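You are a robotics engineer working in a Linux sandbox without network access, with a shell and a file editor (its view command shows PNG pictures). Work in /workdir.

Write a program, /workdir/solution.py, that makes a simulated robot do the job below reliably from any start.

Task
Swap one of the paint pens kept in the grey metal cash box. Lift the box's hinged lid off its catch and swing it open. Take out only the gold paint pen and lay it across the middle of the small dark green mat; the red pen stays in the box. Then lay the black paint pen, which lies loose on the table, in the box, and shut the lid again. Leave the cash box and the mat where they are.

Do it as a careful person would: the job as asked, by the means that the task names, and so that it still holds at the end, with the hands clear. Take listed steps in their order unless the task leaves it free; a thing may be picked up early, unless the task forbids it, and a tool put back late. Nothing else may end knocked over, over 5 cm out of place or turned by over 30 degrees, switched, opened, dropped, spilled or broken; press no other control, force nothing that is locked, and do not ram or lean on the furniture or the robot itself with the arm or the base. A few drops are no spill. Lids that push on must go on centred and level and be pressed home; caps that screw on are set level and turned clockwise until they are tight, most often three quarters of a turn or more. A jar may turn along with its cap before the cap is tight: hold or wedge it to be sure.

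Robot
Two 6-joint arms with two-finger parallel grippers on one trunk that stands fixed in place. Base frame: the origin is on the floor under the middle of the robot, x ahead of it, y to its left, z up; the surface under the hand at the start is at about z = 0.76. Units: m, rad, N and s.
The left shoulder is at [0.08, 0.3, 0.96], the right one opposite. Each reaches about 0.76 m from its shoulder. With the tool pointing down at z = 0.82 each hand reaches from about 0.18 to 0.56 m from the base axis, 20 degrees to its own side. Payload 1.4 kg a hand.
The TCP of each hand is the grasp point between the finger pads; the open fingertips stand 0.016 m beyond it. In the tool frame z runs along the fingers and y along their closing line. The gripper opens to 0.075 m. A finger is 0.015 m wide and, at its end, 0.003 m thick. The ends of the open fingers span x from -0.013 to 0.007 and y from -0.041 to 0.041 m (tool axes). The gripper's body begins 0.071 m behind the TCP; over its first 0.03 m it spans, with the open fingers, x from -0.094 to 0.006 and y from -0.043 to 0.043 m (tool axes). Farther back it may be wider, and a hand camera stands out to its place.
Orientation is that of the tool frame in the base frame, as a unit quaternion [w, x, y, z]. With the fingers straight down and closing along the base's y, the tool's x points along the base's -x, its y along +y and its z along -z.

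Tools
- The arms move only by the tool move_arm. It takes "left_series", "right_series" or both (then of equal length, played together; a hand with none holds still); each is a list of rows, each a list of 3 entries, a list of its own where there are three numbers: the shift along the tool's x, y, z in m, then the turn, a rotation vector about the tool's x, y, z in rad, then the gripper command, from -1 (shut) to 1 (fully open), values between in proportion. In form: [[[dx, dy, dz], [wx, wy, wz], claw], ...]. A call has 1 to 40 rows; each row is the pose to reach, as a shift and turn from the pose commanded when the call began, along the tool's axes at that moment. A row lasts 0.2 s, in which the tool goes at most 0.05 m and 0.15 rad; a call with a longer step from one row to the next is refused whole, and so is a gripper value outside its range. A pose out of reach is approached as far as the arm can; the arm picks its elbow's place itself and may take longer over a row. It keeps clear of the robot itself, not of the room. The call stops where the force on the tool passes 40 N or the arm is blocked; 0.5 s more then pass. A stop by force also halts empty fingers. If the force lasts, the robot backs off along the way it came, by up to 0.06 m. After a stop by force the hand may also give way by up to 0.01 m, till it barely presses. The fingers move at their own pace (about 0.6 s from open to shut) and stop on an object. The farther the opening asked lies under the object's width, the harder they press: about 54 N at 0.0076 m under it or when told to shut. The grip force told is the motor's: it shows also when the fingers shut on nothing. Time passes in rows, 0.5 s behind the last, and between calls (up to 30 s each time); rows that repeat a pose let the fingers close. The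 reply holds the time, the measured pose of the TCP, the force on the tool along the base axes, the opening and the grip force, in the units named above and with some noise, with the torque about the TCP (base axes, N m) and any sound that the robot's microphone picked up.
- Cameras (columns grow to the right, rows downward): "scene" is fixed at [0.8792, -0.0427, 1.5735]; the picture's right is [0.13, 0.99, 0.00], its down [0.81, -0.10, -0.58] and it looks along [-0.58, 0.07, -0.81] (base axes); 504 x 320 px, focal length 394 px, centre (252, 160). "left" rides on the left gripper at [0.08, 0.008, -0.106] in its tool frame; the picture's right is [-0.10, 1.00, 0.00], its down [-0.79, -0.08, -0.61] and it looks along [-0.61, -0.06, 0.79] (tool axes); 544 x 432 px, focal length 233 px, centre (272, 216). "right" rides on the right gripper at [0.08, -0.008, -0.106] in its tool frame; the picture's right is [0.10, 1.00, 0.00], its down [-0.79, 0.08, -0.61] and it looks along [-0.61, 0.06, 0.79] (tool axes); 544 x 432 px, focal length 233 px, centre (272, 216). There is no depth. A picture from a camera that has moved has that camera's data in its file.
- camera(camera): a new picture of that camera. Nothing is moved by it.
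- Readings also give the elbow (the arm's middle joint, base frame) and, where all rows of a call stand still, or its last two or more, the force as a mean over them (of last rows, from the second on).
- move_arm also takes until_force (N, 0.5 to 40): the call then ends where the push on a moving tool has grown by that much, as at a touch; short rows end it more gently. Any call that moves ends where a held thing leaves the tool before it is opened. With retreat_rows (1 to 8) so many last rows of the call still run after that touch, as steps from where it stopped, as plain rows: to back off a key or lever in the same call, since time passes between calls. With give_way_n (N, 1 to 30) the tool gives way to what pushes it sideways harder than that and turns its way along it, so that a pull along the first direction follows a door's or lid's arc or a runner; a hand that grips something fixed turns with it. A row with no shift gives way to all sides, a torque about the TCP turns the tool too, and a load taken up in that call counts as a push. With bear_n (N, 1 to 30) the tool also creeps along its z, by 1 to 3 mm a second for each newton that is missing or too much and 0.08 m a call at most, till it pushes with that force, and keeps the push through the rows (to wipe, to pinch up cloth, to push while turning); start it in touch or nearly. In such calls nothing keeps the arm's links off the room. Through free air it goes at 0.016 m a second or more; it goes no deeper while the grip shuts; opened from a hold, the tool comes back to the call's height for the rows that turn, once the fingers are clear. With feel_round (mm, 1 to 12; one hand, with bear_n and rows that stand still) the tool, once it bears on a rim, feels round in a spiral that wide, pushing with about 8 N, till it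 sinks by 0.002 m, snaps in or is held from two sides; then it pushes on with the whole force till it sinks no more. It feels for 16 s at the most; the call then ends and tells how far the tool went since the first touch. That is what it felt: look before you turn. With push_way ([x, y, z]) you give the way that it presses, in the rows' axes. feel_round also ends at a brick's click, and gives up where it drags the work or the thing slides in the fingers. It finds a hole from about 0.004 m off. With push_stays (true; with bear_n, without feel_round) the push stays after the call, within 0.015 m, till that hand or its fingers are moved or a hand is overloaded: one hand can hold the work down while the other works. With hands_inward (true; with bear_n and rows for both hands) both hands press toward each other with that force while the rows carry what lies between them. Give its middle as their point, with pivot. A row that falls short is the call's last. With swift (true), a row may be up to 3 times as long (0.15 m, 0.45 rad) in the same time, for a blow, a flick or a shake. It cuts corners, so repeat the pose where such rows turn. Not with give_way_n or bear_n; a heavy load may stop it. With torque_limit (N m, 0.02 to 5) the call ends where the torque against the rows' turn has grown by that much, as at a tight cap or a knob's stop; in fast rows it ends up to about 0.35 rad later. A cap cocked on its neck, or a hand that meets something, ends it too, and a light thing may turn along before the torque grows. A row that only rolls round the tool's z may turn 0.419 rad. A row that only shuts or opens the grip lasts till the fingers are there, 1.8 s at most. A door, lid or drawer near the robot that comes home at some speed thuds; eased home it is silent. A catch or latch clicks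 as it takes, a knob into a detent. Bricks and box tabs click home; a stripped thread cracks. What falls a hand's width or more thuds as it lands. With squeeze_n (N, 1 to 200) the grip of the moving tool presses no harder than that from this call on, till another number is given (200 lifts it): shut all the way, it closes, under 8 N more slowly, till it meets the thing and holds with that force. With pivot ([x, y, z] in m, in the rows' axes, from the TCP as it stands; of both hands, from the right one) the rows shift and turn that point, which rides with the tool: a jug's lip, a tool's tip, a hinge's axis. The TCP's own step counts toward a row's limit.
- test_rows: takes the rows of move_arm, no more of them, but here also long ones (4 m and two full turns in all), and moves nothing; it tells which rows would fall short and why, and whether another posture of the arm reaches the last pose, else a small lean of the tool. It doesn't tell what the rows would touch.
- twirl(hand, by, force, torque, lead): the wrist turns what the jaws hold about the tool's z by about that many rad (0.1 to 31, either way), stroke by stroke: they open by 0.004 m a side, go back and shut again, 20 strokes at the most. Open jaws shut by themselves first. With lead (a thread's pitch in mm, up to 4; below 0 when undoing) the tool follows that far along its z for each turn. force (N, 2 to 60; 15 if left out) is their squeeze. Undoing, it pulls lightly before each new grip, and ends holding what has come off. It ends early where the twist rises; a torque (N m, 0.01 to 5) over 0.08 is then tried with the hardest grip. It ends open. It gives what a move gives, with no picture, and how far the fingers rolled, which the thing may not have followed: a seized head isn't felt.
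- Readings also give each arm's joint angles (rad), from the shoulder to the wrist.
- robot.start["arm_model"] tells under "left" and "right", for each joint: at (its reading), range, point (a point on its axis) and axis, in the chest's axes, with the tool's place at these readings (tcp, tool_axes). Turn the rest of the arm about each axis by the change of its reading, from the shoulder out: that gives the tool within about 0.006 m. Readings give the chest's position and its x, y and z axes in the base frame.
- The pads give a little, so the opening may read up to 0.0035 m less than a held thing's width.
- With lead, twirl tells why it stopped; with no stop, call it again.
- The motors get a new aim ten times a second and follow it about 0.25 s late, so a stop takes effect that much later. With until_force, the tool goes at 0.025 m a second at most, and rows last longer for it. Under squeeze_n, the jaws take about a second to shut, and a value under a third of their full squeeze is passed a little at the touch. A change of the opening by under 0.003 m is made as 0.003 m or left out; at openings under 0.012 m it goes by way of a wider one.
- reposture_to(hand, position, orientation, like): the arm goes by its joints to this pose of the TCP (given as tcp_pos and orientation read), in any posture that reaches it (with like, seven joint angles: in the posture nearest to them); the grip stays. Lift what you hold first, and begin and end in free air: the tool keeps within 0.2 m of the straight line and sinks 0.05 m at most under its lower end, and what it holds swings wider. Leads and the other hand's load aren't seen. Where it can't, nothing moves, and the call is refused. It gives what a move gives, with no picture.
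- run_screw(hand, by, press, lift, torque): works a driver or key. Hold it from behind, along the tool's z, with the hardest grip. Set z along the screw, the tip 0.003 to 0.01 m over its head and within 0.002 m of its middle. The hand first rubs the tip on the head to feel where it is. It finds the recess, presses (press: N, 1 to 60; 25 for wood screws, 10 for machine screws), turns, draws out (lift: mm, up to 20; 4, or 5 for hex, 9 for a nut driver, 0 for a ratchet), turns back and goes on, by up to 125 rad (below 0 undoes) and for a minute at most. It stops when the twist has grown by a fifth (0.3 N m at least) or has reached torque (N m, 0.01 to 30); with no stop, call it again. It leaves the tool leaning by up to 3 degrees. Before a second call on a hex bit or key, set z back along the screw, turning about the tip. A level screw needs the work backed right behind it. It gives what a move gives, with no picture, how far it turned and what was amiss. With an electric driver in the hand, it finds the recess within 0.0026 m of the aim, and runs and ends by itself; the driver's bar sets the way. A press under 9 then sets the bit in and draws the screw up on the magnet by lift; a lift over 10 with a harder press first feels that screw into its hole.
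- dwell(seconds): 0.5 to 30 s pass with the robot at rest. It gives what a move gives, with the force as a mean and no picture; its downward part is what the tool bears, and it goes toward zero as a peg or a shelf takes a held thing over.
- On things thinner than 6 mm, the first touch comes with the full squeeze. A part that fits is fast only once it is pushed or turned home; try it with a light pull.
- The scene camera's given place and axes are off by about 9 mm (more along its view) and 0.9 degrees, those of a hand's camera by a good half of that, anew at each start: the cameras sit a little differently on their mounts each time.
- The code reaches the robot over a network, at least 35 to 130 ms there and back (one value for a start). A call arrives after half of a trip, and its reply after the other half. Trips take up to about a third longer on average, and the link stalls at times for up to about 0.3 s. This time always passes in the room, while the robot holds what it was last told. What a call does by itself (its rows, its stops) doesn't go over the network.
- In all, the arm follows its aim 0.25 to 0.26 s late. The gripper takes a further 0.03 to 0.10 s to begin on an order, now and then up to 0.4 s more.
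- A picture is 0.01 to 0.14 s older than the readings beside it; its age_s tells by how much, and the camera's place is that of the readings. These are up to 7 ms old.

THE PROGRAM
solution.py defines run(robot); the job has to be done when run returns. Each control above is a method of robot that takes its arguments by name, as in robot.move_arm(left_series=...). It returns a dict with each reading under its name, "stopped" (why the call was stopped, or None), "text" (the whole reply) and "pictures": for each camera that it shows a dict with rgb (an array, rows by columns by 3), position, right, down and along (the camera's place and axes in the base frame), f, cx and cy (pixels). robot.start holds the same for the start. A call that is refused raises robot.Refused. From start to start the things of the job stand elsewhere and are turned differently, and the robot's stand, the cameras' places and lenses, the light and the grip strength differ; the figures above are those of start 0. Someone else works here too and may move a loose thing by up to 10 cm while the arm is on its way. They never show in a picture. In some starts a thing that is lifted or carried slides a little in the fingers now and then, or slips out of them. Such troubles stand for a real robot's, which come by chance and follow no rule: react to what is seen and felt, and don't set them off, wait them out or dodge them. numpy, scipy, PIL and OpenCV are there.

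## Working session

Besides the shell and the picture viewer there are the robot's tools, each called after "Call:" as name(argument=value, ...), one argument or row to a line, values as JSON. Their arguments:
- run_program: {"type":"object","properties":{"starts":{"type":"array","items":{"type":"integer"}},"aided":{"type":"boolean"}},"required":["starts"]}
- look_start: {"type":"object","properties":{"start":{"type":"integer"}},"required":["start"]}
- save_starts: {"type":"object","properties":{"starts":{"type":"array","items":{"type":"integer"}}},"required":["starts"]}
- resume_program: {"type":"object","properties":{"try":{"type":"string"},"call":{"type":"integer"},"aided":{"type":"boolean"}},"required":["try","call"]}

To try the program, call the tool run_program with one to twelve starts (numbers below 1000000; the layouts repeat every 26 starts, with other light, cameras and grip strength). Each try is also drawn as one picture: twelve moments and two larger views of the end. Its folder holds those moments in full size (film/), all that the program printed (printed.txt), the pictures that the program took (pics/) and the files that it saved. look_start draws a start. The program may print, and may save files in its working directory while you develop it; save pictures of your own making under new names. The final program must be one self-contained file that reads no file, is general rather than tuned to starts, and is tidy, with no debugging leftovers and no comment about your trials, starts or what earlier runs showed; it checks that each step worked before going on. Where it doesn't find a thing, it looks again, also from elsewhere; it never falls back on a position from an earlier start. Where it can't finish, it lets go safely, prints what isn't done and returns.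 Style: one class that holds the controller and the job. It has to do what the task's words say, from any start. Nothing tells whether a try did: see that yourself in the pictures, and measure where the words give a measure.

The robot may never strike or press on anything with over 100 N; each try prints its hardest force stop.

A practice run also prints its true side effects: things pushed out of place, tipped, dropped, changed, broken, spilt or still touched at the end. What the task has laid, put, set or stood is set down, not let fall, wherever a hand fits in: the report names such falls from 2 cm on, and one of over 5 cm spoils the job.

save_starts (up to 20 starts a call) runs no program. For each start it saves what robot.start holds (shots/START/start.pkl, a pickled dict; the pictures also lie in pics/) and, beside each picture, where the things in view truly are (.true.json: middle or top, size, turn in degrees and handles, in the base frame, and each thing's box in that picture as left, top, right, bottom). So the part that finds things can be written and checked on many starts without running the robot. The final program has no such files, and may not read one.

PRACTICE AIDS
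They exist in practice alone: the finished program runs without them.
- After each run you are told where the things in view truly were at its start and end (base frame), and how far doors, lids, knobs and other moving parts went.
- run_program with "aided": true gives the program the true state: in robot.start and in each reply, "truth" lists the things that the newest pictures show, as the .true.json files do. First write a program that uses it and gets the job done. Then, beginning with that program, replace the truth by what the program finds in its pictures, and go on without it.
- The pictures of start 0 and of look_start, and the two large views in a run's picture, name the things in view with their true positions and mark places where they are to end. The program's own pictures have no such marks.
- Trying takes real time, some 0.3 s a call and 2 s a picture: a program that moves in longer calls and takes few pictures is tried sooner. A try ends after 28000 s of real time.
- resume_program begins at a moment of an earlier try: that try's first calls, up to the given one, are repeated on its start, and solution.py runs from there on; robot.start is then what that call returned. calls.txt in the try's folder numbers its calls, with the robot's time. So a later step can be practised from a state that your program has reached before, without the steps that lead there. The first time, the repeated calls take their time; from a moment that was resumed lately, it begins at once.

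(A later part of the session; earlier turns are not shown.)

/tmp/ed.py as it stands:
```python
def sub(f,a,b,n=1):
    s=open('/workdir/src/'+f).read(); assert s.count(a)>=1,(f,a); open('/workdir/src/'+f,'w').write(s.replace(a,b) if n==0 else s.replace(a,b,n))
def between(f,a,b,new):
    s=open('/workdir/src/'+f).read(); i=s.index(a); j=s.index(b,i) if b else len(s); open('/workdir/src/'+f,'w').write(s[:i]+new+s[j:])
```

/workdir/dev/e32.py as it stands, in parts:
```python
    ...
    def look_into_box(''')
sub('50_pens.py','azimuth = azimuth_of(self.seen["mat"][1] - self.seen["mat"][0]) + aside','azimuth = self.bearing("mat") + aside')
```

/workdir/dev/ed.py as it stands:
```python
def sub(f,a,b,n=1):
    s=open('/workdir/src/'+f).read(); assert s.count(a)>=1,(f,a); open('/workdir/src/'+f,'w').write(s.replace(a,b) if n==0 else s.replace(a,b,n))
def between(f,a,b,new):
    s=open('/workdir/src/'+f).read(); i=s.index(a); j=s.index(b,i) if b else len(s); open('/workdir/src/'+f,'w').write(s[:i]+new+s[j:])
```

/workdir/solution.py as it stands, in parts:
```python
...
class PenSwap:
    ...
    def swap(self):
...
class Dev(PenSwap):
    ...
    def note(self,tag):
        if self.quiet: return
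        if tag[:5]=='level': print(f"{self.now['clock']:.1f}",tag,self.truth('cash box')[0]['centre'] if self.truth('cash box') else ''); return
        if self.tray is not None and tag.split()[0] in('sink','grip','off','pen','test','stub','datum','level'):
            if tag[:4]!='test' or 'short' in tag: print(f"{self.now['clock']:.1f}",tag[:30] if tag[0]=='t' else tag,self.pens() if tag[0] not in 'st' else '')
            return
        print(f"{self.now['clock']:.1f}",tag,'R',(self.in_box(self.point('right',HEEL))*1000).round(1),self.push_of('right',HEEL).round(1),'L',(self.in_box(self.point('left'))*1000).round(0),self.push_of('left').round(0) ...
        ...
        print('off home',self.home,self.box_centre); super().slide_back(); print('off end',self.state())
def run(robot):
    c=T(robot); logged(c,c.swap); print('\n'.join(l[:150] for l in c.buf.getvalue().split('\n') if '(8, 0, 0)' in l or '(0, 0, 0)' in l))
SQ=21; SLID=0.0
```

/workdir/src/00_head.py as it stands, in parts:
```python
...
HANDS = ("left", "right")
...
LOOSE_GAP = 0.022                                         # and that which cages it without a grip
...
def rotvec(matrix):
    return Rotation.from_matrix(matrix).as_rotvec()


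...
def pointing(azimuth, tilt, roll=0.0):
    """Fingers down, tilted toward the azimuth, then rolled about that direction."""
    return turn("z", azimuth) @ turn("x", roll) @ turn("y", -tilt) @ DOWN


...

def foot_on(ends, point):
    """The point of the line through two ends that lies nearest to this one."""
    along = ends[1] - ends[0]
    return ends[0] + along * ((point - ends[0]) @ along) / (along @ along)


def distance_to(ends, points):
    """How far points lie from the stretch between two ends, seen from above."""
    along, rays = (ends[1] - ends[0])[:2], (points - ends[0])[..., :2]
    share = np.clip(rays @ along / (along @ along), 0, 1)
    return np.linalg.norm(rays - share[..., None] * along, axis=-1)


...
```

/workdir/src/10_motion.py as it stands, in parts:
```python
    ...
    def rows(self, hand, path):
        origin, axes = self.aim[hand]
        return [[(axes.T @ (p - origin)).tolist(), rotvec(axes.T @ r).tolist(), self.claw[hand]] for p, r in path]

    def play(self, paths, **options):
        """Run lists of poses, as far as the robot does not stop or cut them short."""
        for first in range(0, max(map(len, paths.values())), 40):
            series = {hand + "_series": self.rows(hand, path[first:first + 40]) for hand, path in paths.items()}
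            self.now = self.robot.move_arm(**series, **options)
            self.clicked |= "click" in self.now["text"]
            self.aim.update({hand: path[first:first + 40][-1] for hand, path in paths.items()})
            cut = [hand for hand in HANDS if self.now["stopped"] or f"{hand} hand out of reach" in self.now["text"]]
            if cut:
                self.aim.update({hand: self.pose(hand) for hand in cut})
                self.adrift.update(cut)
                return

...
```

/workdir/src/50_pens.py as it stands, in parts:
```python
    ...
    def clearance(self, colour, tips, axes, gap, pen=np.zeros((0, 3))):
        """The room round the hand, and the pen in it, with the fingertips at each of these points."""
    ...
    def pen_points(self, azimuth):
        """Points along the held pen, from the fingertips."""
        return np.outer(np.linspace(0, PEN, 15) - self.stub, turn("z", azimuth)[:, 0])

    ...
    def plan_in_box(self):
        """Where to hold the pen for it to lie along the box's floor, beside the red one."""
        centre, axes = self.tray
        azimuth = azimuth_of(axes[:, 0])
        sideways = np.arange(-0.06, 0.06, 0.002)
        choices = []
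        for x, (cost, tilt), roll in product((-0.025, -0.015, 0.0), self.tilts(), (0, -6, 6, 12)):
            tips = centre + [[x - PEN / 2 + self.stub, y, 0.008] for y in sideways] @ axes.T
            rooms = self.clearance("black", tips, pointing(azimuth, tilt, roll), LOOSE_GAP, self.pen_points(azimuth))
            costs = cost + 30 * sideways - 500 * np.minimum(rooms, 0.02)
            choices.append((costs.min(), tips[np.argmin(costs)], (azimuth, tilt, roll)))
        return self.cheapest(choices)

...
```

Call:
run_program(
  starts=[74,60,63],
  aided=true,
)

```text
start 74: the program ran to its end; ended at 288 s after 198 calls; force stops 0; side effects: none; picture: runs/068_start74/film.png
truly, at the start (base frame, m): cash box lid middle [0.52, 0.048, 0.836], turned to -0.0 degrees (shut 0.0, open 105.0); paint pen middle [0.486, 0.033, 0.77], turned -90.0 degrees; small craft mat middle [0.434, -0.24, 0.761], turned -35.0 degrees; paint pen middle [0.386, -0.13, 0.766], turned -90.0 degrees; paint pen cap middle [0.333, -0.131, 0.766], turned -90.0 degrees; 35 dollar hang tag middle [0.395, 0.537, 0.76], turned 180.0 degrees; 50 dollar hang tag middle [0.452, 0.537, 0.76], turned -177.0 degrees; 25 dollar hang tag middle [0.338, 0.537, 0.76], turned 177.0 degrees; tape backing middle [0.624, -0.186, 0.76], its own corners [[0.66, -0.166, 0.76], [0.586, -0.17, 0.76], [0.588, -0.206, 0.76], [0.663, -0.202, 0.76]], 100% lying open; cash box middle [0.52, 0.05, 0.786], turned 0.0 degrees; tape backing middle [0.677, -0.293, 0.76], its own corners [[0.68, -0.266, 0.76], [0.653, -0.28, 0.76], [0.674, -0.319, 0.76], [0.701, -0.305, 0.76]], 100% lying open; ribbon offcut middle [0.69, -0.417, 0.762]; fern gift bow middle [0.703, 0.441, 0.986],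 turned -88.0 degrees; fern gift bag middle [0.736, 0.451, 0.861]; bottle cap middle [0.744, 0.484, 0.914], turned -83.0 degrees; water glass middle [0.35, -0.683, 0.813], turned -90.0 degrees
truly, at the end (base frame, m): cash box lid middle [0.53, 0.048, 0.836], turned to -0.0 degrees (shut 0.0, open 105.0); paint pen middle [0.436, -0.236, 0.768], turned -34.0 degrees; small craft mat middle [0.435, -0.239, 0.761], turned -34.0 degrees; paint pen cap middle [0.408, -0.28, 0.768], turned -34.0 degrees; 25 dollar hang tag middle [0.338, 0.537, 0.76], turned 177.0 degrees; 35 dollar hang tag middle [0.395, 0.537, 0.76], turned 180.0 degrees; 50 dollar hang tag middle [0.452, 0.537, 0.76], turned -177.0 degrees; water glass middle [0.35, -0.683, 0.813], turned -90.0 degrees; tape backing middle [0.624, -0.186, 0.76], its own corners [[0.66, -0.166, 0.76], [0.586, -0.17, 0.76], [0.588, -0.206, 0.76], [0.663, -0.202, 0.76]], 100% lying open; cash box middle [0.531, 0.051, 0.786], turned -4.0 degrees; tape backing middle [0.677, -0.293, 0.76], its own corners [[0.68, -0.266, 0.76], [0.653, -0.28, 0.76], [0.674, -0.319, 0.76], [0.701, -0.305, 0.76]], 100% lying open; fern gift bow middle [0.703, 0.441, 0.986], turned -88.0 degrees; ribbon offcut middle [0.69, -0.417, 0.762]
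truly, parts that move: cash box lid turns from 0 (shut) to 105 (open) degrees: -0 at the start, -0 to 105 on the way, -0 at the end
8.2 again [ 0.    -0.001  0.   ] R [ -14.8 -143.5  103.6] [1.1 0.1 1.5] L [-14. 146. 114.] [ 0. -1.  0.] lid -0.0 box [-3.  7.] moved [0. 0.] 0.0 0
39.2 off follow -0.0289 R [-19.6 -38.7  59.8] [0.5 2.3 0.8] L [-16.  86.  38.] [ 1. -3. -1.] lid 8.9 box [ 3. -4.] moved [  6. -32.] -4.0 0
off PROP True lid 8.9 box [ 3. -4.] moved [  6. -32.] -4.0 0
62.5 pic 8 spot black None
64.8 pic 10 spot black None
112.3 grip 0.0134 37.7 [-0.0004  0.0002  0.0012] pen[492, 0, 10]/-101.0/90 mat[434, -240, 1]/-35.0/0 pen[386, -130, 6]/-90.0/90 pen[544, 15, 10]/-98.0/90
147.2 off 0.0013 pen[436, -236, 8]/-34.0/90 mat[435, -239, 1]/-34.0/0 pen[386, -130, 6]/-90.0/90 pen[544, 15, 10]/-98.0/90
189.9 grip 0.0134 37.0 [-0.002  -0.0009  0.0023] pen[436, -236, 8]/-34.0/90 mat[435, -239, 1]/-34.0/0 pen[387, -130, 6]/-90.0/90 pen[544, 15, 10]/-98.0/90
220.5 off 0.0014 pen[436, -236, 8]/-34.0/90 mat[435, -239, 1]/-34.0/0 pen[510, -15, 10]/-98.0/90 pen[544, 15, 10]/-98.0/90
237.2 pic 33 spot red None
245.6 handle 0.0083 28.3 R [-23.5 -50.9  91.1] [ 0.6 -1.   2.6] L [ -4.  10. 110.] [ 2. -1. -5.] lid 16.5 box [ 6. -5.] moved [  9. -33.] -8.0 0
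    251.5 ['heard: click']
257.3 shut R [ -24.7 -138.    86. ] [0.5 0.5 0.9] L [ -6.  -1. 128.] [-1.  0.  3.] lid -0.0 box [ 3. -2.] moved [  6. -30.] -4.0 0
off home [0.5226 0.0508 0.76  ] [0.5228 0.0219 0.76  ]
267.9 again [-0.    -0.002  0.   ] R [ -13.7 -143.7  103.5] [ 0.1 -0.4  1. ] L [-14. 147. 117.] [ 1. -1. -0.] lid -0.0 box [-2.  8.] moved [  6. -30.] -4.0 0
off end lid -0.0 box [10. -7.] moved [11.  1.] -4.0 0
The gold pen lies across the mat, the black pen is in the box and the lid is shut.
19.6 clamp (0, 0, 0) R [-14.5 -90.2  45.6] [ 0.5  0.5 -0.7] L [-15.  87.  38.] [ 0. -0.  0.] lid -0.0 box [-3. -1.] moved [0. 0.] 0.0 0
280.5 clamp (8, 0, 0) R [-19.4 -82.5  63.2] [ 1.7  8.9 -1.4] L [-15.  82.  57.] [-1. -8. -1.] lid -0.0 box [-3. -2.] moved [  6. -31.] -4.0 0
282.7 clamp (0, 0, 0) R [ -6.7 -89.3  61.7] [ 0.4  3.  -0.7] L [-16.  82.  59.] [ 1.  0. -0.] lid -0.0 box [10. -7.] moved [11.  1.] -4.0 0

start 60: the program ran to its end; ended at 386 s after 431 calls; force stops 0; side effects: none; picture: runs/068_start60/film.png
truly, at the start (base frame, m): cash box lid middle [0.47, 0.098, 0.836], turned to -0.0 degrees (shut 0.0, open 105.0); small craft mat middle [0.474, -0.069, 0.761], turned -46.0 degrees; paint pen middle [0.336, -0.08, 0.766], turned -90.0 degrees; cash box middle [0.47, 0.1, 0.786], turned 0.0 degrees; tape backing middle [0.627, -0.243, 0.76], its own corners [[0.63, -0.216, 0.76], [0.603, -0.23, 0.76], [0.624, -0.269, 0.76], [0.651, -0.255, 0.76]], 100% lying open; tape backing middle [0.574, -0.136, 0.76], its own corners [[0.61, -0.116, 0.76], [0.536, -0.12, 0.76], [0.538, -0.156, 0.76], [0.613, -0.152, 0.76]], 100% lying open; paint pen cap middle [0.283, -0.081, 0.766], turned -90.0 degrees; ribbon offcut middle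 [0.64, -0.367, 0.762]; 50 dollar hang tag middle [0.402, 0.587, 0.76], turned -177.0 degrees; paper scrap middle [0.633, -0.502, 0.761], its own corners [[0.679, -0.466, 0.76], [0.574, -0.5, 0.76], [0.586, -0.538, 0.76], [0.691, -0.504, 0.76]], 100% lying open; packed bath pouf middle [0.646, 0.517, 0.815], turned -86.0 degrees; fern gift bow middle [0.653, 0.491, 0.986], turned -88.0 degrees; body mist bottle middle [0.7, 0.459, 0.855], turned -85.0 degrees; fern gift bag middle [0.686, 0.501, 0.861]; water glass middle [0.3, -0.633, 0.813], turned -90.0 degrees; cellophane sleeve middle [0.724, -0.162, 0.76], its own corners [[0.84, -0.147, 0.76], [0.672, -0.058, 0.76], [0.608, -0.177, 0.76], [0.776, -0.266, 0.76]], 100% lying open
truly, at the end (base frame, m): cash box lid middle [0.474, 0.105, 0.836], turned to -0.0 degrees (shut 0.0, open 105.0); paint pen middle [0.477, -0.067, 0.768], turned -46.0 degrees; small craft mat middle [0.474, -0.069, 0.761], turned -46.0 degrees; cash box top [0.475, 0.108, 0.764], turned -2.0 degrees; paint pen cap middle [0.44, -0.105, 0.768], turned -46.0 degrees; water glass middle [0.3, -0.633, 0.813], turned -90.0 degrees; 50 dollar hang tag middle [0.402, 0.587, 0.76], turned -177.0 degrees; cash box middle [0.475, 0.108, 0.786], turned -2.0 degrees; tape backing middle [0.574, -0.136, 0.76], its own corners [[0.61, -0.116, 0.76], [0.536, -0.12, 0.76], [0.538, -0.156, 0.76], [0.613, -0.152, 0.76]], 100% lying open; tape backing middle [0.627, -0.243, 0.76], its own corners [[0.63, -0.216, 0.76], [0.603, -0.23, 0.76], [0.624, -0.269, 0.76], [0.651, -0.255, 0.76]], 100% lying open; ribbon offcut middle [0.64, -0.367, 0.762]; fern gift bow middle [0.653, 0.491, 0.986], turned -88.0 degrees; empty gift bag middle [0.415, -0.715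, 0.861]; packed bath pouf middle [0.646, 0.517, 0.815], turned -86.0 degrees; paper scrap middle [0.633, -0.502, 0.761], its own corners [[0.679, -0.466, 0.76], [0.574, -0.5, 0.76], [0.586, -0.538, 0.76], [0.691, -0.504, 0.76]], 100% lying open; fern gift bag middle [0.686, 0.501, 0.861]
truly, parts that move: cash box lid turns from 0 (shut) to 105 (open) degrees: -0 at the start, -0 to 105 on the way, -0 at the end
8.7 again [ 0.    -0.001  0.   ] R [ -13.  -143.3  103.8] [ 0.5 -0.4  1.8] L [-15. 143. 115.] [0. 1. 1.] lid -0.0 box [-1. -5.] moved [0. 0.] 0.0 0
42.3 off follow 0.0042 R [-13.9 -75.   64.5] [0.1 3.6 1.2] L [-14.  85.  37.] [-0. -4.  1.] lid 4.8 box [ 2. -4.] moved [3. 5.] -1.0 0
off PROP True lid 4.8 box [ 2. -4.] moved [3. 5.] -1.0 0
114.9 grip 0.0133 47.2 [-0.0014  0.0005  0.0045] pen[438, 94, 11]/-95.0/89 mat[474, -69, 1]/-46.0/0 pen[336, -80, 6]/-90.0/90 pen[489, 113, 10]/-92.0/90
155.1 off 0.0017 pen[477, -67, 8]/-46.0/90 mat[474, -69, 1]/-46.0/0 pen[336, -80, 6]/-90.0/90 pen[489, 113, 10]/-92.0/90
210.9 grip 0.0115 46.7 [-0.0008  0.0005  0.0034] pen[477, -67, 8]/-46.0/90 mat[474, -69, 1]/-46.0/0 pen[337, -79, 6]/-90.0/90 pen[489, 113, 10]/-92.0/90
    212.9 ['stopped in row 5 (right hand): the held thing left the tool; the commanded pose is now the measured one']
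213.8 off realigned left pen[477, -67, 8]/-46.0/90 mat[474, -69, 1]/-46.0/0 pen[322, -76, 6]/-88.0/90 pen[489, 113, 10]/-92.0/90
214.6 off realigned right pen[477, -67, 8]/-46.0/90 mat[474, -69, 1]/-46.0/0 pen[322, -76, 6]/-88.0/90 pen[489, 113, 10]/-92.0/90
279.9 grip 0.0096 46.0 [-0.0002 -0.0009  0.0027] pen[477, -67, 8]/-46.0/90 mat[474, -69, 1]/-46.0/0 pen[322, -76, 6]/-88.0/89 pen[489, 113, 10]/-92.0/90
315.0 off 0.0023 pen[477, -67, 8]/-46.0/90 mat[474, -69, 1]/-46.0/0 pen[465, 84, 10]/-92.0/90 pen[489, 112, 10]/-92.0/90
331.9 pic 34 spot red None
340.2 handle 0.0077 44.1 R [-16.8 -53.6  93.1] [-0.4 -1.3  3.3] L [ -1.  10. 113.] [ 3. -1. -6.] lid 15.1 box [3. 0.] moved [4. 9.] -2.0 0
    346.6 ['heard: click']
352.8 shut R [ -16.1 -136.2   92.9] [-0.9 -1.7 -0.3] L [ -2.  -0. 132.] [-1. -0.  2.] lid -0.0 box [ 3. -2.] moved [4. 7.] -2.0 0
off home [0.4714 0.1044 0.76  ] [0.4714 0.1086 0.76  ]
364.4 again [-0.    -0.001  0.   ] R [ -12.9 -141.3  103.8] [-0.3 -1.9  1.7] L [-14. 144. 115.] [1. 0. 0.] lid -0.0 box [-2. -5.] moved [4. 7.] -2.0 0
off end lid -0.0 box [5. 4.] moved [5. 8.] -2.0 0
The gold pen lies across the mat, the black pen is in the box and the lid is shut.
21.9 clamp (0, 0, 0) R [-13.7 -87.9  45.2] [ 0.1 -0.3 -0.5] L [-15.  87.  38.] [ 0. -1. -0.] lid -0.0 box [-1. -3.] moved [0. 1.] 0.0 0
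378.4 clamp (8, 0, 0) R [-18.3 -86.7  63.8] [ 1.1  8.8 -1.2] L [-14.  86.  60.] [-0. -8. -2.] lid -0.0 box [-1.  1.] moved [5. 8.] -2.0 0
379.9 clamp (0, 0, 0) R [-11.2 -86.   62. ] [ 0.2  0.5 -1.4] L [-12.  91.  59.] [ 0. -2. -1.] lid -0.0 box [5. 4.] moved [5. 8.] -2.0 0

start 63: the program ran to its end; ended at 296 s after 212 calls; force stops 0; side effects: none; picture: runs/068_start63/film.png
truly, at the start (base frame, m): cash box lid middle [0.47, 0.098, 0.836], turned to -0.0 degrees (shut 0.0, open 105.0); small craft mat middle [0.465, -0.062, 0.761], turned 30.0 degrees; paint pen middle [0.336, -0.08, 0.766], turned -90.0 degrees; cash box middle [0.47, 0.1, 0.786], turned 0.0 degrees; tape backing middle [0.627, -0.243, 0.76], its own corners [[0.63, -0.216, 0.76], [0.603, -0.23, 0.76], [0.624, -0.269, 0.76], [0.651, -0.255, 0.76]], 100% lying open; tape backing middle [0.574, -0.136, 0.76], its own corners [[0.61, -0.116, 0.76], [0.536, -0.12, 0.76], [0.538, -0.156, 0.76], [0.613, -0.152, 0.76]], 100% lying open; paint pen cap middle [0.283, -0.081, 0.766], turned -90.0 degrees; ribbon offcut middle [0.64, -0.367, 0.762]; 50 dollar hang tag middle [0.402, 0.587, 0.76], turned -177.0 degrees; 35 dollar hang tag middle [0.345, 0.587, 0.76], turned 180.0 degrees; paper scrap middle [0.633, -0.502, 0.761], its own corners [[0.679, -0.466, 0.76], [0.574, -0.5, 0.76], [0.586, -0.538, 0.76], [0.691, -0.504, 0.76]], 100% lying open; packed bath pouf middle [0.646, 0.517, 0.815], turned -86.0 degrees; fern gift bow middle [0.653, 0.491, 0.986], turned -88.0 degrees; body mist bottle middle [0.7, 0.459, 0.855], turned -85.0 degrees; clear cap middle [0.7, 0.459, 0.934], turned -85.0 degrees; fern gift bag middle [0.686, 0.501, 0.861]
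truly, at the end (base frame, m): cash box lid middle [0.473, 0.102, 0.836], turned to -0.0 degrees (shut 0.0, open 105.0); paint pen middle [0.464, -0.051, 0.769], turned 26.0 degrees; small craft mat middle [0.463, -0.063, 0.761], turned 30.0 degrees; 35 dollar hang tag middle [0.345, 0.587, 0.76], turned 180.0 degrees; 50 dollar hang tag middle [0.402, 0.587, 0.76], turned -177.0 degrees; water glass middle [0.3, -0.633, 0.813], turned -90.0 degrees; cash box middle [0.472, 0.104, 0.786], turned 4.0 degrees; paint pen cap middle [0.487, -0.098, 0.77], turned 25.0 degrees; tape backing middle [0.574, -0.136, 0.76], its own corners [[0.61, -0.116, 0.76], [0.536, -0.12, 0.76], [0.538, -0.156, 0.76], [0.613, -0.152, 0.76]], 100% lying open; tape backing middle [0.627, -0.243, 0.76], its own corners [[0.63, -0.216, 0.76], [0.603, -0.23, 0.76], [0.624, -0.269, 0.76], [0.651, -0.255, 0.76]], 100% lying open; ribbon offcut middle [0.64, -0.367, 0.762]; fern gift bow middle [0.653, 0.491, 0.986], turned -88.0 degrees; packed bath pouf middle [0.646, 0.517, 0.815], turned -86.0 degrees; empty gift bag middle [0.415, -0.715, 0.861]; paper scrap middle [0.633, -0.502, 0.761], its own corners [[0.679, -0.466, 0.76], [0.574, -0.5, 0.76], [0.586, -0.538, 0.76], [0.691, -0.504, 0.76]], 100% lying open; clear cap middle [0.7, 0.459, 0.934], turned -85.0 degrees
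truly, parts that move: cash box lid turns from 0 (shut) to 105 (open) degrees: -0 at the start, -0 to 105 on the way, -0 at the end
8.7 again [ 0.001 -0.     0.   ] R [ -12.5 -142.7  104.9] [ 0.5 -0.4  1.8] L [-16. 142. 116.] [0. 1. 1.] lid -0.0 box [  4. -24.] moved [0. 0.] 0.0 0
41.6 off follow 0.0011 R [-13.4 -63.7  71.1] [-0.5  1.9  1.7] L [-17.  80.  38.] [ 1. -3.  1.] lid 4.7 box [ 7. -7.] moved [4. 3.] 2.0 0
off PROP True lid 4.7 box [ 7. -7.] moved [4. 3.] 2.0 0
108.1 grip 0.0125 49.5 [0.0007 0.0023 0.0058] pen[441, 85, 10]/-90.0/90 mat[465, -62, 1]/30.0/0 pen[336, -80, 6]/-90.0/90 pen[491, 105, 10]/-88.0/90
150.3 off 0.0089 pen[464, -51, 9]/26.0/89 mat[463, -63, 1]/30.0/0 pen[336, -80, 6]/-90.0/90 pen[491, 105, 10]/-88.0/90
196.1 grip 0.0096 52.0 [0.0013 0.0005 0.0037] pen[464, -51, 9]/26.0/89 mat[463, -63, 1]/30.0/0 pen[336, -79, 6]/-89.0/90 pen[491, 105, 10]/-88.0/90
225.1 off 0.0087 pen[464, -51, 9]/26.0/89 mat[463, -63, 1]/30.0/0 pen[459, 73, 10]/-87.0/90 pen[491, 105, 10]/-88.0/90
241.1 pic 30 spot red None
249.3 handle 0.0077 25.5 R [-17.  -52.5  94.2] [-0.3 -1.5  2.6] L [ -5.   7. 106.] [ 2.  0. -4.] lid 12.1 box [ 6. -3.] moved [3. 7.] 2.0 0
    255.2 ['heard: click']
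261.1 shut R [ -14.5 -137.4   93.4] [-0.5 -0.5  0.3] L [ -5.  -2. 129.] [-1.  0.  2.] lid -0.0 box [ 5. -2.] moved [2. 8.] 2.0 0
off home [0.4676 0.1089 0.76  ] [0.4675 0.1099 0.76  ]
272.4 again [0. 0. 0.] R [ -13.5 -143.1  100. ] [-0.2 -1.1  1.4] L [-14. 142. 116.] [1. 1. 0.] lid -0.0 box [  3. -26.] moved [2. 8.] 2.0 0
off end lid -0.0 box [ 5. -3.] moved [1. 4.] 4.0 0
The gold pen lies across the mat, the black pen is in the box and the lid is shut.
23.6 clamp (0, 0, 0) R [-13.9 -83.6  45. ] [ 0.5  0.7 -0.6] L [-15.  81.  38.] [ 0. -1.  0.] lid -0.0 box [ 3. -9.] moved [0. 0.] 0.0 0
289.5 clamp (8, 0, 0) R [-18.1 -79.1  60. ] [ 0.6  8.9 -0.6] L [-17.  79.  57.] [ 1. -8. -2.] lid -0.0 box [ 3. -8.] moved [2. 9.] 2.0 0
290.9 clamp (0, 0, 0) R [-13.8 -77.9  55.1] [ 0.2 -0.7  0. ] L [-14.  84.  56.] [ 1. -2. -1.] lid -0.0 box [ 5. -3.] moved [1. 4.] 4.0 0
```

```bash
cd /workdir; sed -n '/^214.6/,/^279.9/p' runs/068_start60/log.txt | grep -v sink | cut -c1-150 | awk '{k=$2" "$3; if(k!=p)print; p=k}' | head -40; grep -c test_rows runs/068_start60/calls.txt
cat > src/fin.sh <<'EOF'
#!/bin/bash
cd /workdir/src
{ cat [0-9][0-9]_*.py | grep -v "^ *self\.note(" ; printf 'def run(robot):\n    PenSwap(robot).swap()\n'; } > ../solution.py
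python -m py_compile ../solution.py
EOF
chmod +x src/fin.sh; src/fin.sh; wc solution.py; awk 'length>115{print FILENAME": "FNR": "length}' solution.py; python -m pyflakes solution.py 2>&1 | head; python -m pycodestyle --max-line-length=120 solution.py 2>&1 | head
```

```text
214.6 off realigned right pen[477, -67, 8]/-46.0/90 mat[474, -69, 1]/-46.0/0 pen[322, -76, 6]/-88.0/90 pen[489, 113, 10]/-92.0/90
215.7 pic 25 spot black [246. -85. 383. -77.]
216.8 pic 26 spot black [245. -83. 382. -74.]
    plan [411.  74. 768.] [(-10.2, [-0.0, 20.0, -6.0])]
216.8 test right hand would fall sho 
    plan [300. -80. 760.] [(-2.5, [4.0, 10.0, 0.0])]
225.1 pic 27 spot black [247. -83. 384. -75.]
225.1 test right hand would fall sho 
    plan [302. -80. 760.] [(-2.5, [4.0, 10.0, 0.0])]
    plan [ 304. -112.  760.] [(-17.0, [4.0, 10.0, 0.0])]
247.9 datum -0.0009 pen[477, -67, 8]/-46.0/90 mat[474, -69, 1]/-46.0/0 pen[322, -76, 6]/-88.0/90 pen[489, 113, 10]/-92.0/90
249.2 test right hand would fall sho 
    plan [302. -80. 760.] [(-2.5, [4.0, 10.0, 0.0])]
258.6 pic 28 spot black [247. -83. 384. -74.]
258.6 test right hand would fall sho 
    plan [302. -79. 760.] [(-2.5, [4.0, 10.0, 0.0])]
279.9 grip 0.0096 46.0 [-0.0002 -0.0009  0.0027] pen[477, -67, 8]/-46.0/90 mat[474, -69, 1]/-46.0/0 pen[322, -76, 6]/-88.0/89 pen[489, 113, 10]/-92.0/
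227
 1230  7147 61829 solution.py
solution.py: 382: 116
solution.py: 973: 117
python3.13: No module named pyflakes
python3.13: No module named pycodestyle
```

```bash
cd /workdir; cat > dev/lint.py <<'EOF'
import ast,re,collections
src=open('/workdir/solution.py').read(); t=ast.parse(src)
words=collections.Counter(re.findall(r'[A-Za-z_]\w*',src))
for n in ast.walk(t):
    if isinstance(n,ast.FunctionDef):
        if words[n.name]<2 and n.name not in('run','__init__'): print('unused def',n.name)
        st={x.id for x in ast.walk(n) if isinstance(x,ast.Name) and isinstance(x.ctx,ast.Store)}|{a.arg for a in n.args.args}
        ld={x.id for x in ast.walk(n) if isinstance(x,ast.Name) and isinstance(x.ctx,ast.Load)}
        u=st-ld-{'_','self'}
        if u: print('unused in',n.name,u)
for n in t.body:
    if isinstance(n,ast.Assign):
        for x in n.targets:
            if words[x.id]<2: print('unused const',x.id)
for a in set(re.findall(r'self\.(\w+)',src)):
    if len(re.findall(r'self\.'+a+r'\b',src))<2 and not re.search(r'def '+a+r'\b',src): print('attr once',a)
for i,l in enumerate(src.split('\n'),1):
    if len(l)>112: print(i,len(l),l.strip()[:60])
    if l!=l.rstrip(): print('trailing',i)
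EOF
python dev/lint.py; tail -30 solution.py; sed -n 96,106p solution.py; sed -n 272,282p solution.py
```

```text
unused def foot_on
373 114 return [[(axes.T @ (p - origin)).tolist(), rotvec(axes.T @ r
382 116 cut = [hand for hand in HANDS if self.now["stopped"] or f"{h
973 117 rooms = self.clearance("black", tips, pointing(azimuth, tilt
    def let_go(self):
        """Set a held pen down where it is and take the hands clear."""
        self.set_gap("left", 0.04)
        if self.holding():
            self.touch_down(self.point("right"), self.pose("right")[1], self.point("right")[2] - TABLE)
            self.set_gap("right", LOOSE_GAP)
        if self.pose("right")[1][2, 2] < -0.8:
            self.rise()
        self.withdraw()

    def swap(self):
        steps = [("find the fingers in the hand's camera", self.sight_fingers),
                 ("open the cash box", self.open_box),
                 ("lay the gold pen across the mat", self.take_out_gold),
                 ("lay the black pen in the box", self.put_in_black),
                 ("see that the gold pen still lies there", lambda: self.centre_gold(0.014)),
                 ("shut the lid", self.shut_box),
                 ("see that the box stands where it stood", self.slide_back)]
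        for index, (_, step) in enumerate(steps):
            try:
                step()
            except (RuntimeError, self.robot.Refused) as trouble:
                print(f"Stopped: {trouble}. Not done:", "; ".join(name for name, _ in steps[index:]))
                with suppress(RuntimeError, self.robot.Refused):
                    self.let_go()
                return
        print("The gold pen lies across the mat, the black pen is in the box and the lid is shut.")

def run(robot):
    PenSwap(robot).swap()

def placed(point, axes, offset=TIP):
    """The TCP pose that puts a point of the tool at a point of the room."""
    return np.asarray(point, float) - axes @ offset, axes


def block(length, width, corner, levels):
    """The corner points of a rounded block, from levels of (height, inset)."""
    return np.array([[sx * (length / 2 - inset - dx), sy * (width / 2 - inset - dy), z]
                     for z, inset in levels for sx in (-1, 1) for sy in (-1, 1)
                     for dx, dy in ((0, corner), (0.3 * corner, 0.3 * corner), (corner, 0))])
        body = points[labels == 1 + np.argmax(stats[1:, cv2.CC_STAT_AREA])]
        middle = body.mean(0)
        along = np.linalg.svd(body - middle, full_matrices=False)[2][0]
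    ends = middle + np.outer(np.percentile((body - middle) @ along, [0.2, 99.8]), along)
    return ends[np.argsort(np.linalg.norm(ends - view["position"], axis=1))]


class PenSwap:
    def __init__(self, robot):
        self.robot = robot
        self.now = robot.start
```

```bash
cd /workdir/dev; python - <<'EOF'
from ed import *
between('00_head.py','def foot_on(','def distance_to(','')
sub('10_motion.py','''        return [[(axes.T @ (p - origin)).tolist(), rotvec(axes.T @ r).tolist(), self.claw[hand]] for p, r in path]
''','''        return [[(axes.T @ (p - origin)).tolist(), rotvec(axes.T @ r).tolist(), self.claw[hand]]
                for p, r in path]
''')
sub('10_motion.py','''            cut = [hand for hand in HANDS if self.now["stopped"] or f"{hand} hand out of reach" in self.now["text"]]
''','''            cut = [hand for hand in HANDS
                   if self.now["stopped"] or f"{hand} hand out of reach" in self.now["text"]]
''')
sub('50_pens.py','''            rooms = self.clearance("black", tips, pointing(azimuth, tilt, roll), LOOSE_GAP, self.pen_points(azimuth))
''','''            rooms = self.clearance("black", tips, pointing(azimuth, tilt, roll), LOOSE_GAP, pen)
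''')
sub('50_pens.py','''        sideways = np.arange(-0.06, 0.06, 0.002)
''','''        pen, sideways = self.pen_points(azimuth), np.arange(-0.06, 0.06, 0.002)
''')
EOF
cd ../src; sed -i "s/printf 'def run/printf '\\\\ndef run/" fin.sh; tail -c 200 40_lid.py | cat -A | tail -3; echo >> 40_lid.py; ./fin.sh; python ../dev/lint.py; cd ..; grep -n -B2 "# ------" solution.py | head -40; tail -8 solution.py; grep -n "note\|truth\|pickle\|open(" solution.py; cp solution.py dev/final_v1.py
```

```text
        self.glide({"left": self.at_handle(0, 0.05)})$
        self.note("shut")$
        self.withdraw()$
294-        self.clicked = False
295-
296:    # ------------------------------------------------------------------ kinematics
--
361-        return self.straining(hand, placed(point, axes, offset), np.r_[force, np.cross(axes @ offset, force)])
362-
363:    # ------------------------------------------------------------------ motion
--
437-        self.play({hand: [self.aim[hand]] * 3}, **options)
438-
439:    # ------------------------------------------------------------------ sight
--
631-        return view
632-
633:    # ------------------------------------------------------------------ the catch
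--
778-        return False
779-
780:    # ------------------------------------------------------------------ the lid
--
862-        self.withdraw()
863-
864:    # ------------------------------------------------------------------ planning for the pens
--
973-        return self.cheapest(choices)
974-
975:    # ------------------------------------------------------------------ handling the pens
--
1113-        raise RuntimeError("the black pen cannot be set down in the box")
1114-
1115:    # ------------------------------------------------------------------ the job
                with suppress(RuntimeError, self.robot.Refused):
                    self.let_go()
                return
        print("The gold pen lies across the mat, the black pen is in the box and the lid is shut.")


def run(robot):
    PenSwap(robot).swap()
568:        """Look for a pen or the mat in one picture, and note where it is."""
```

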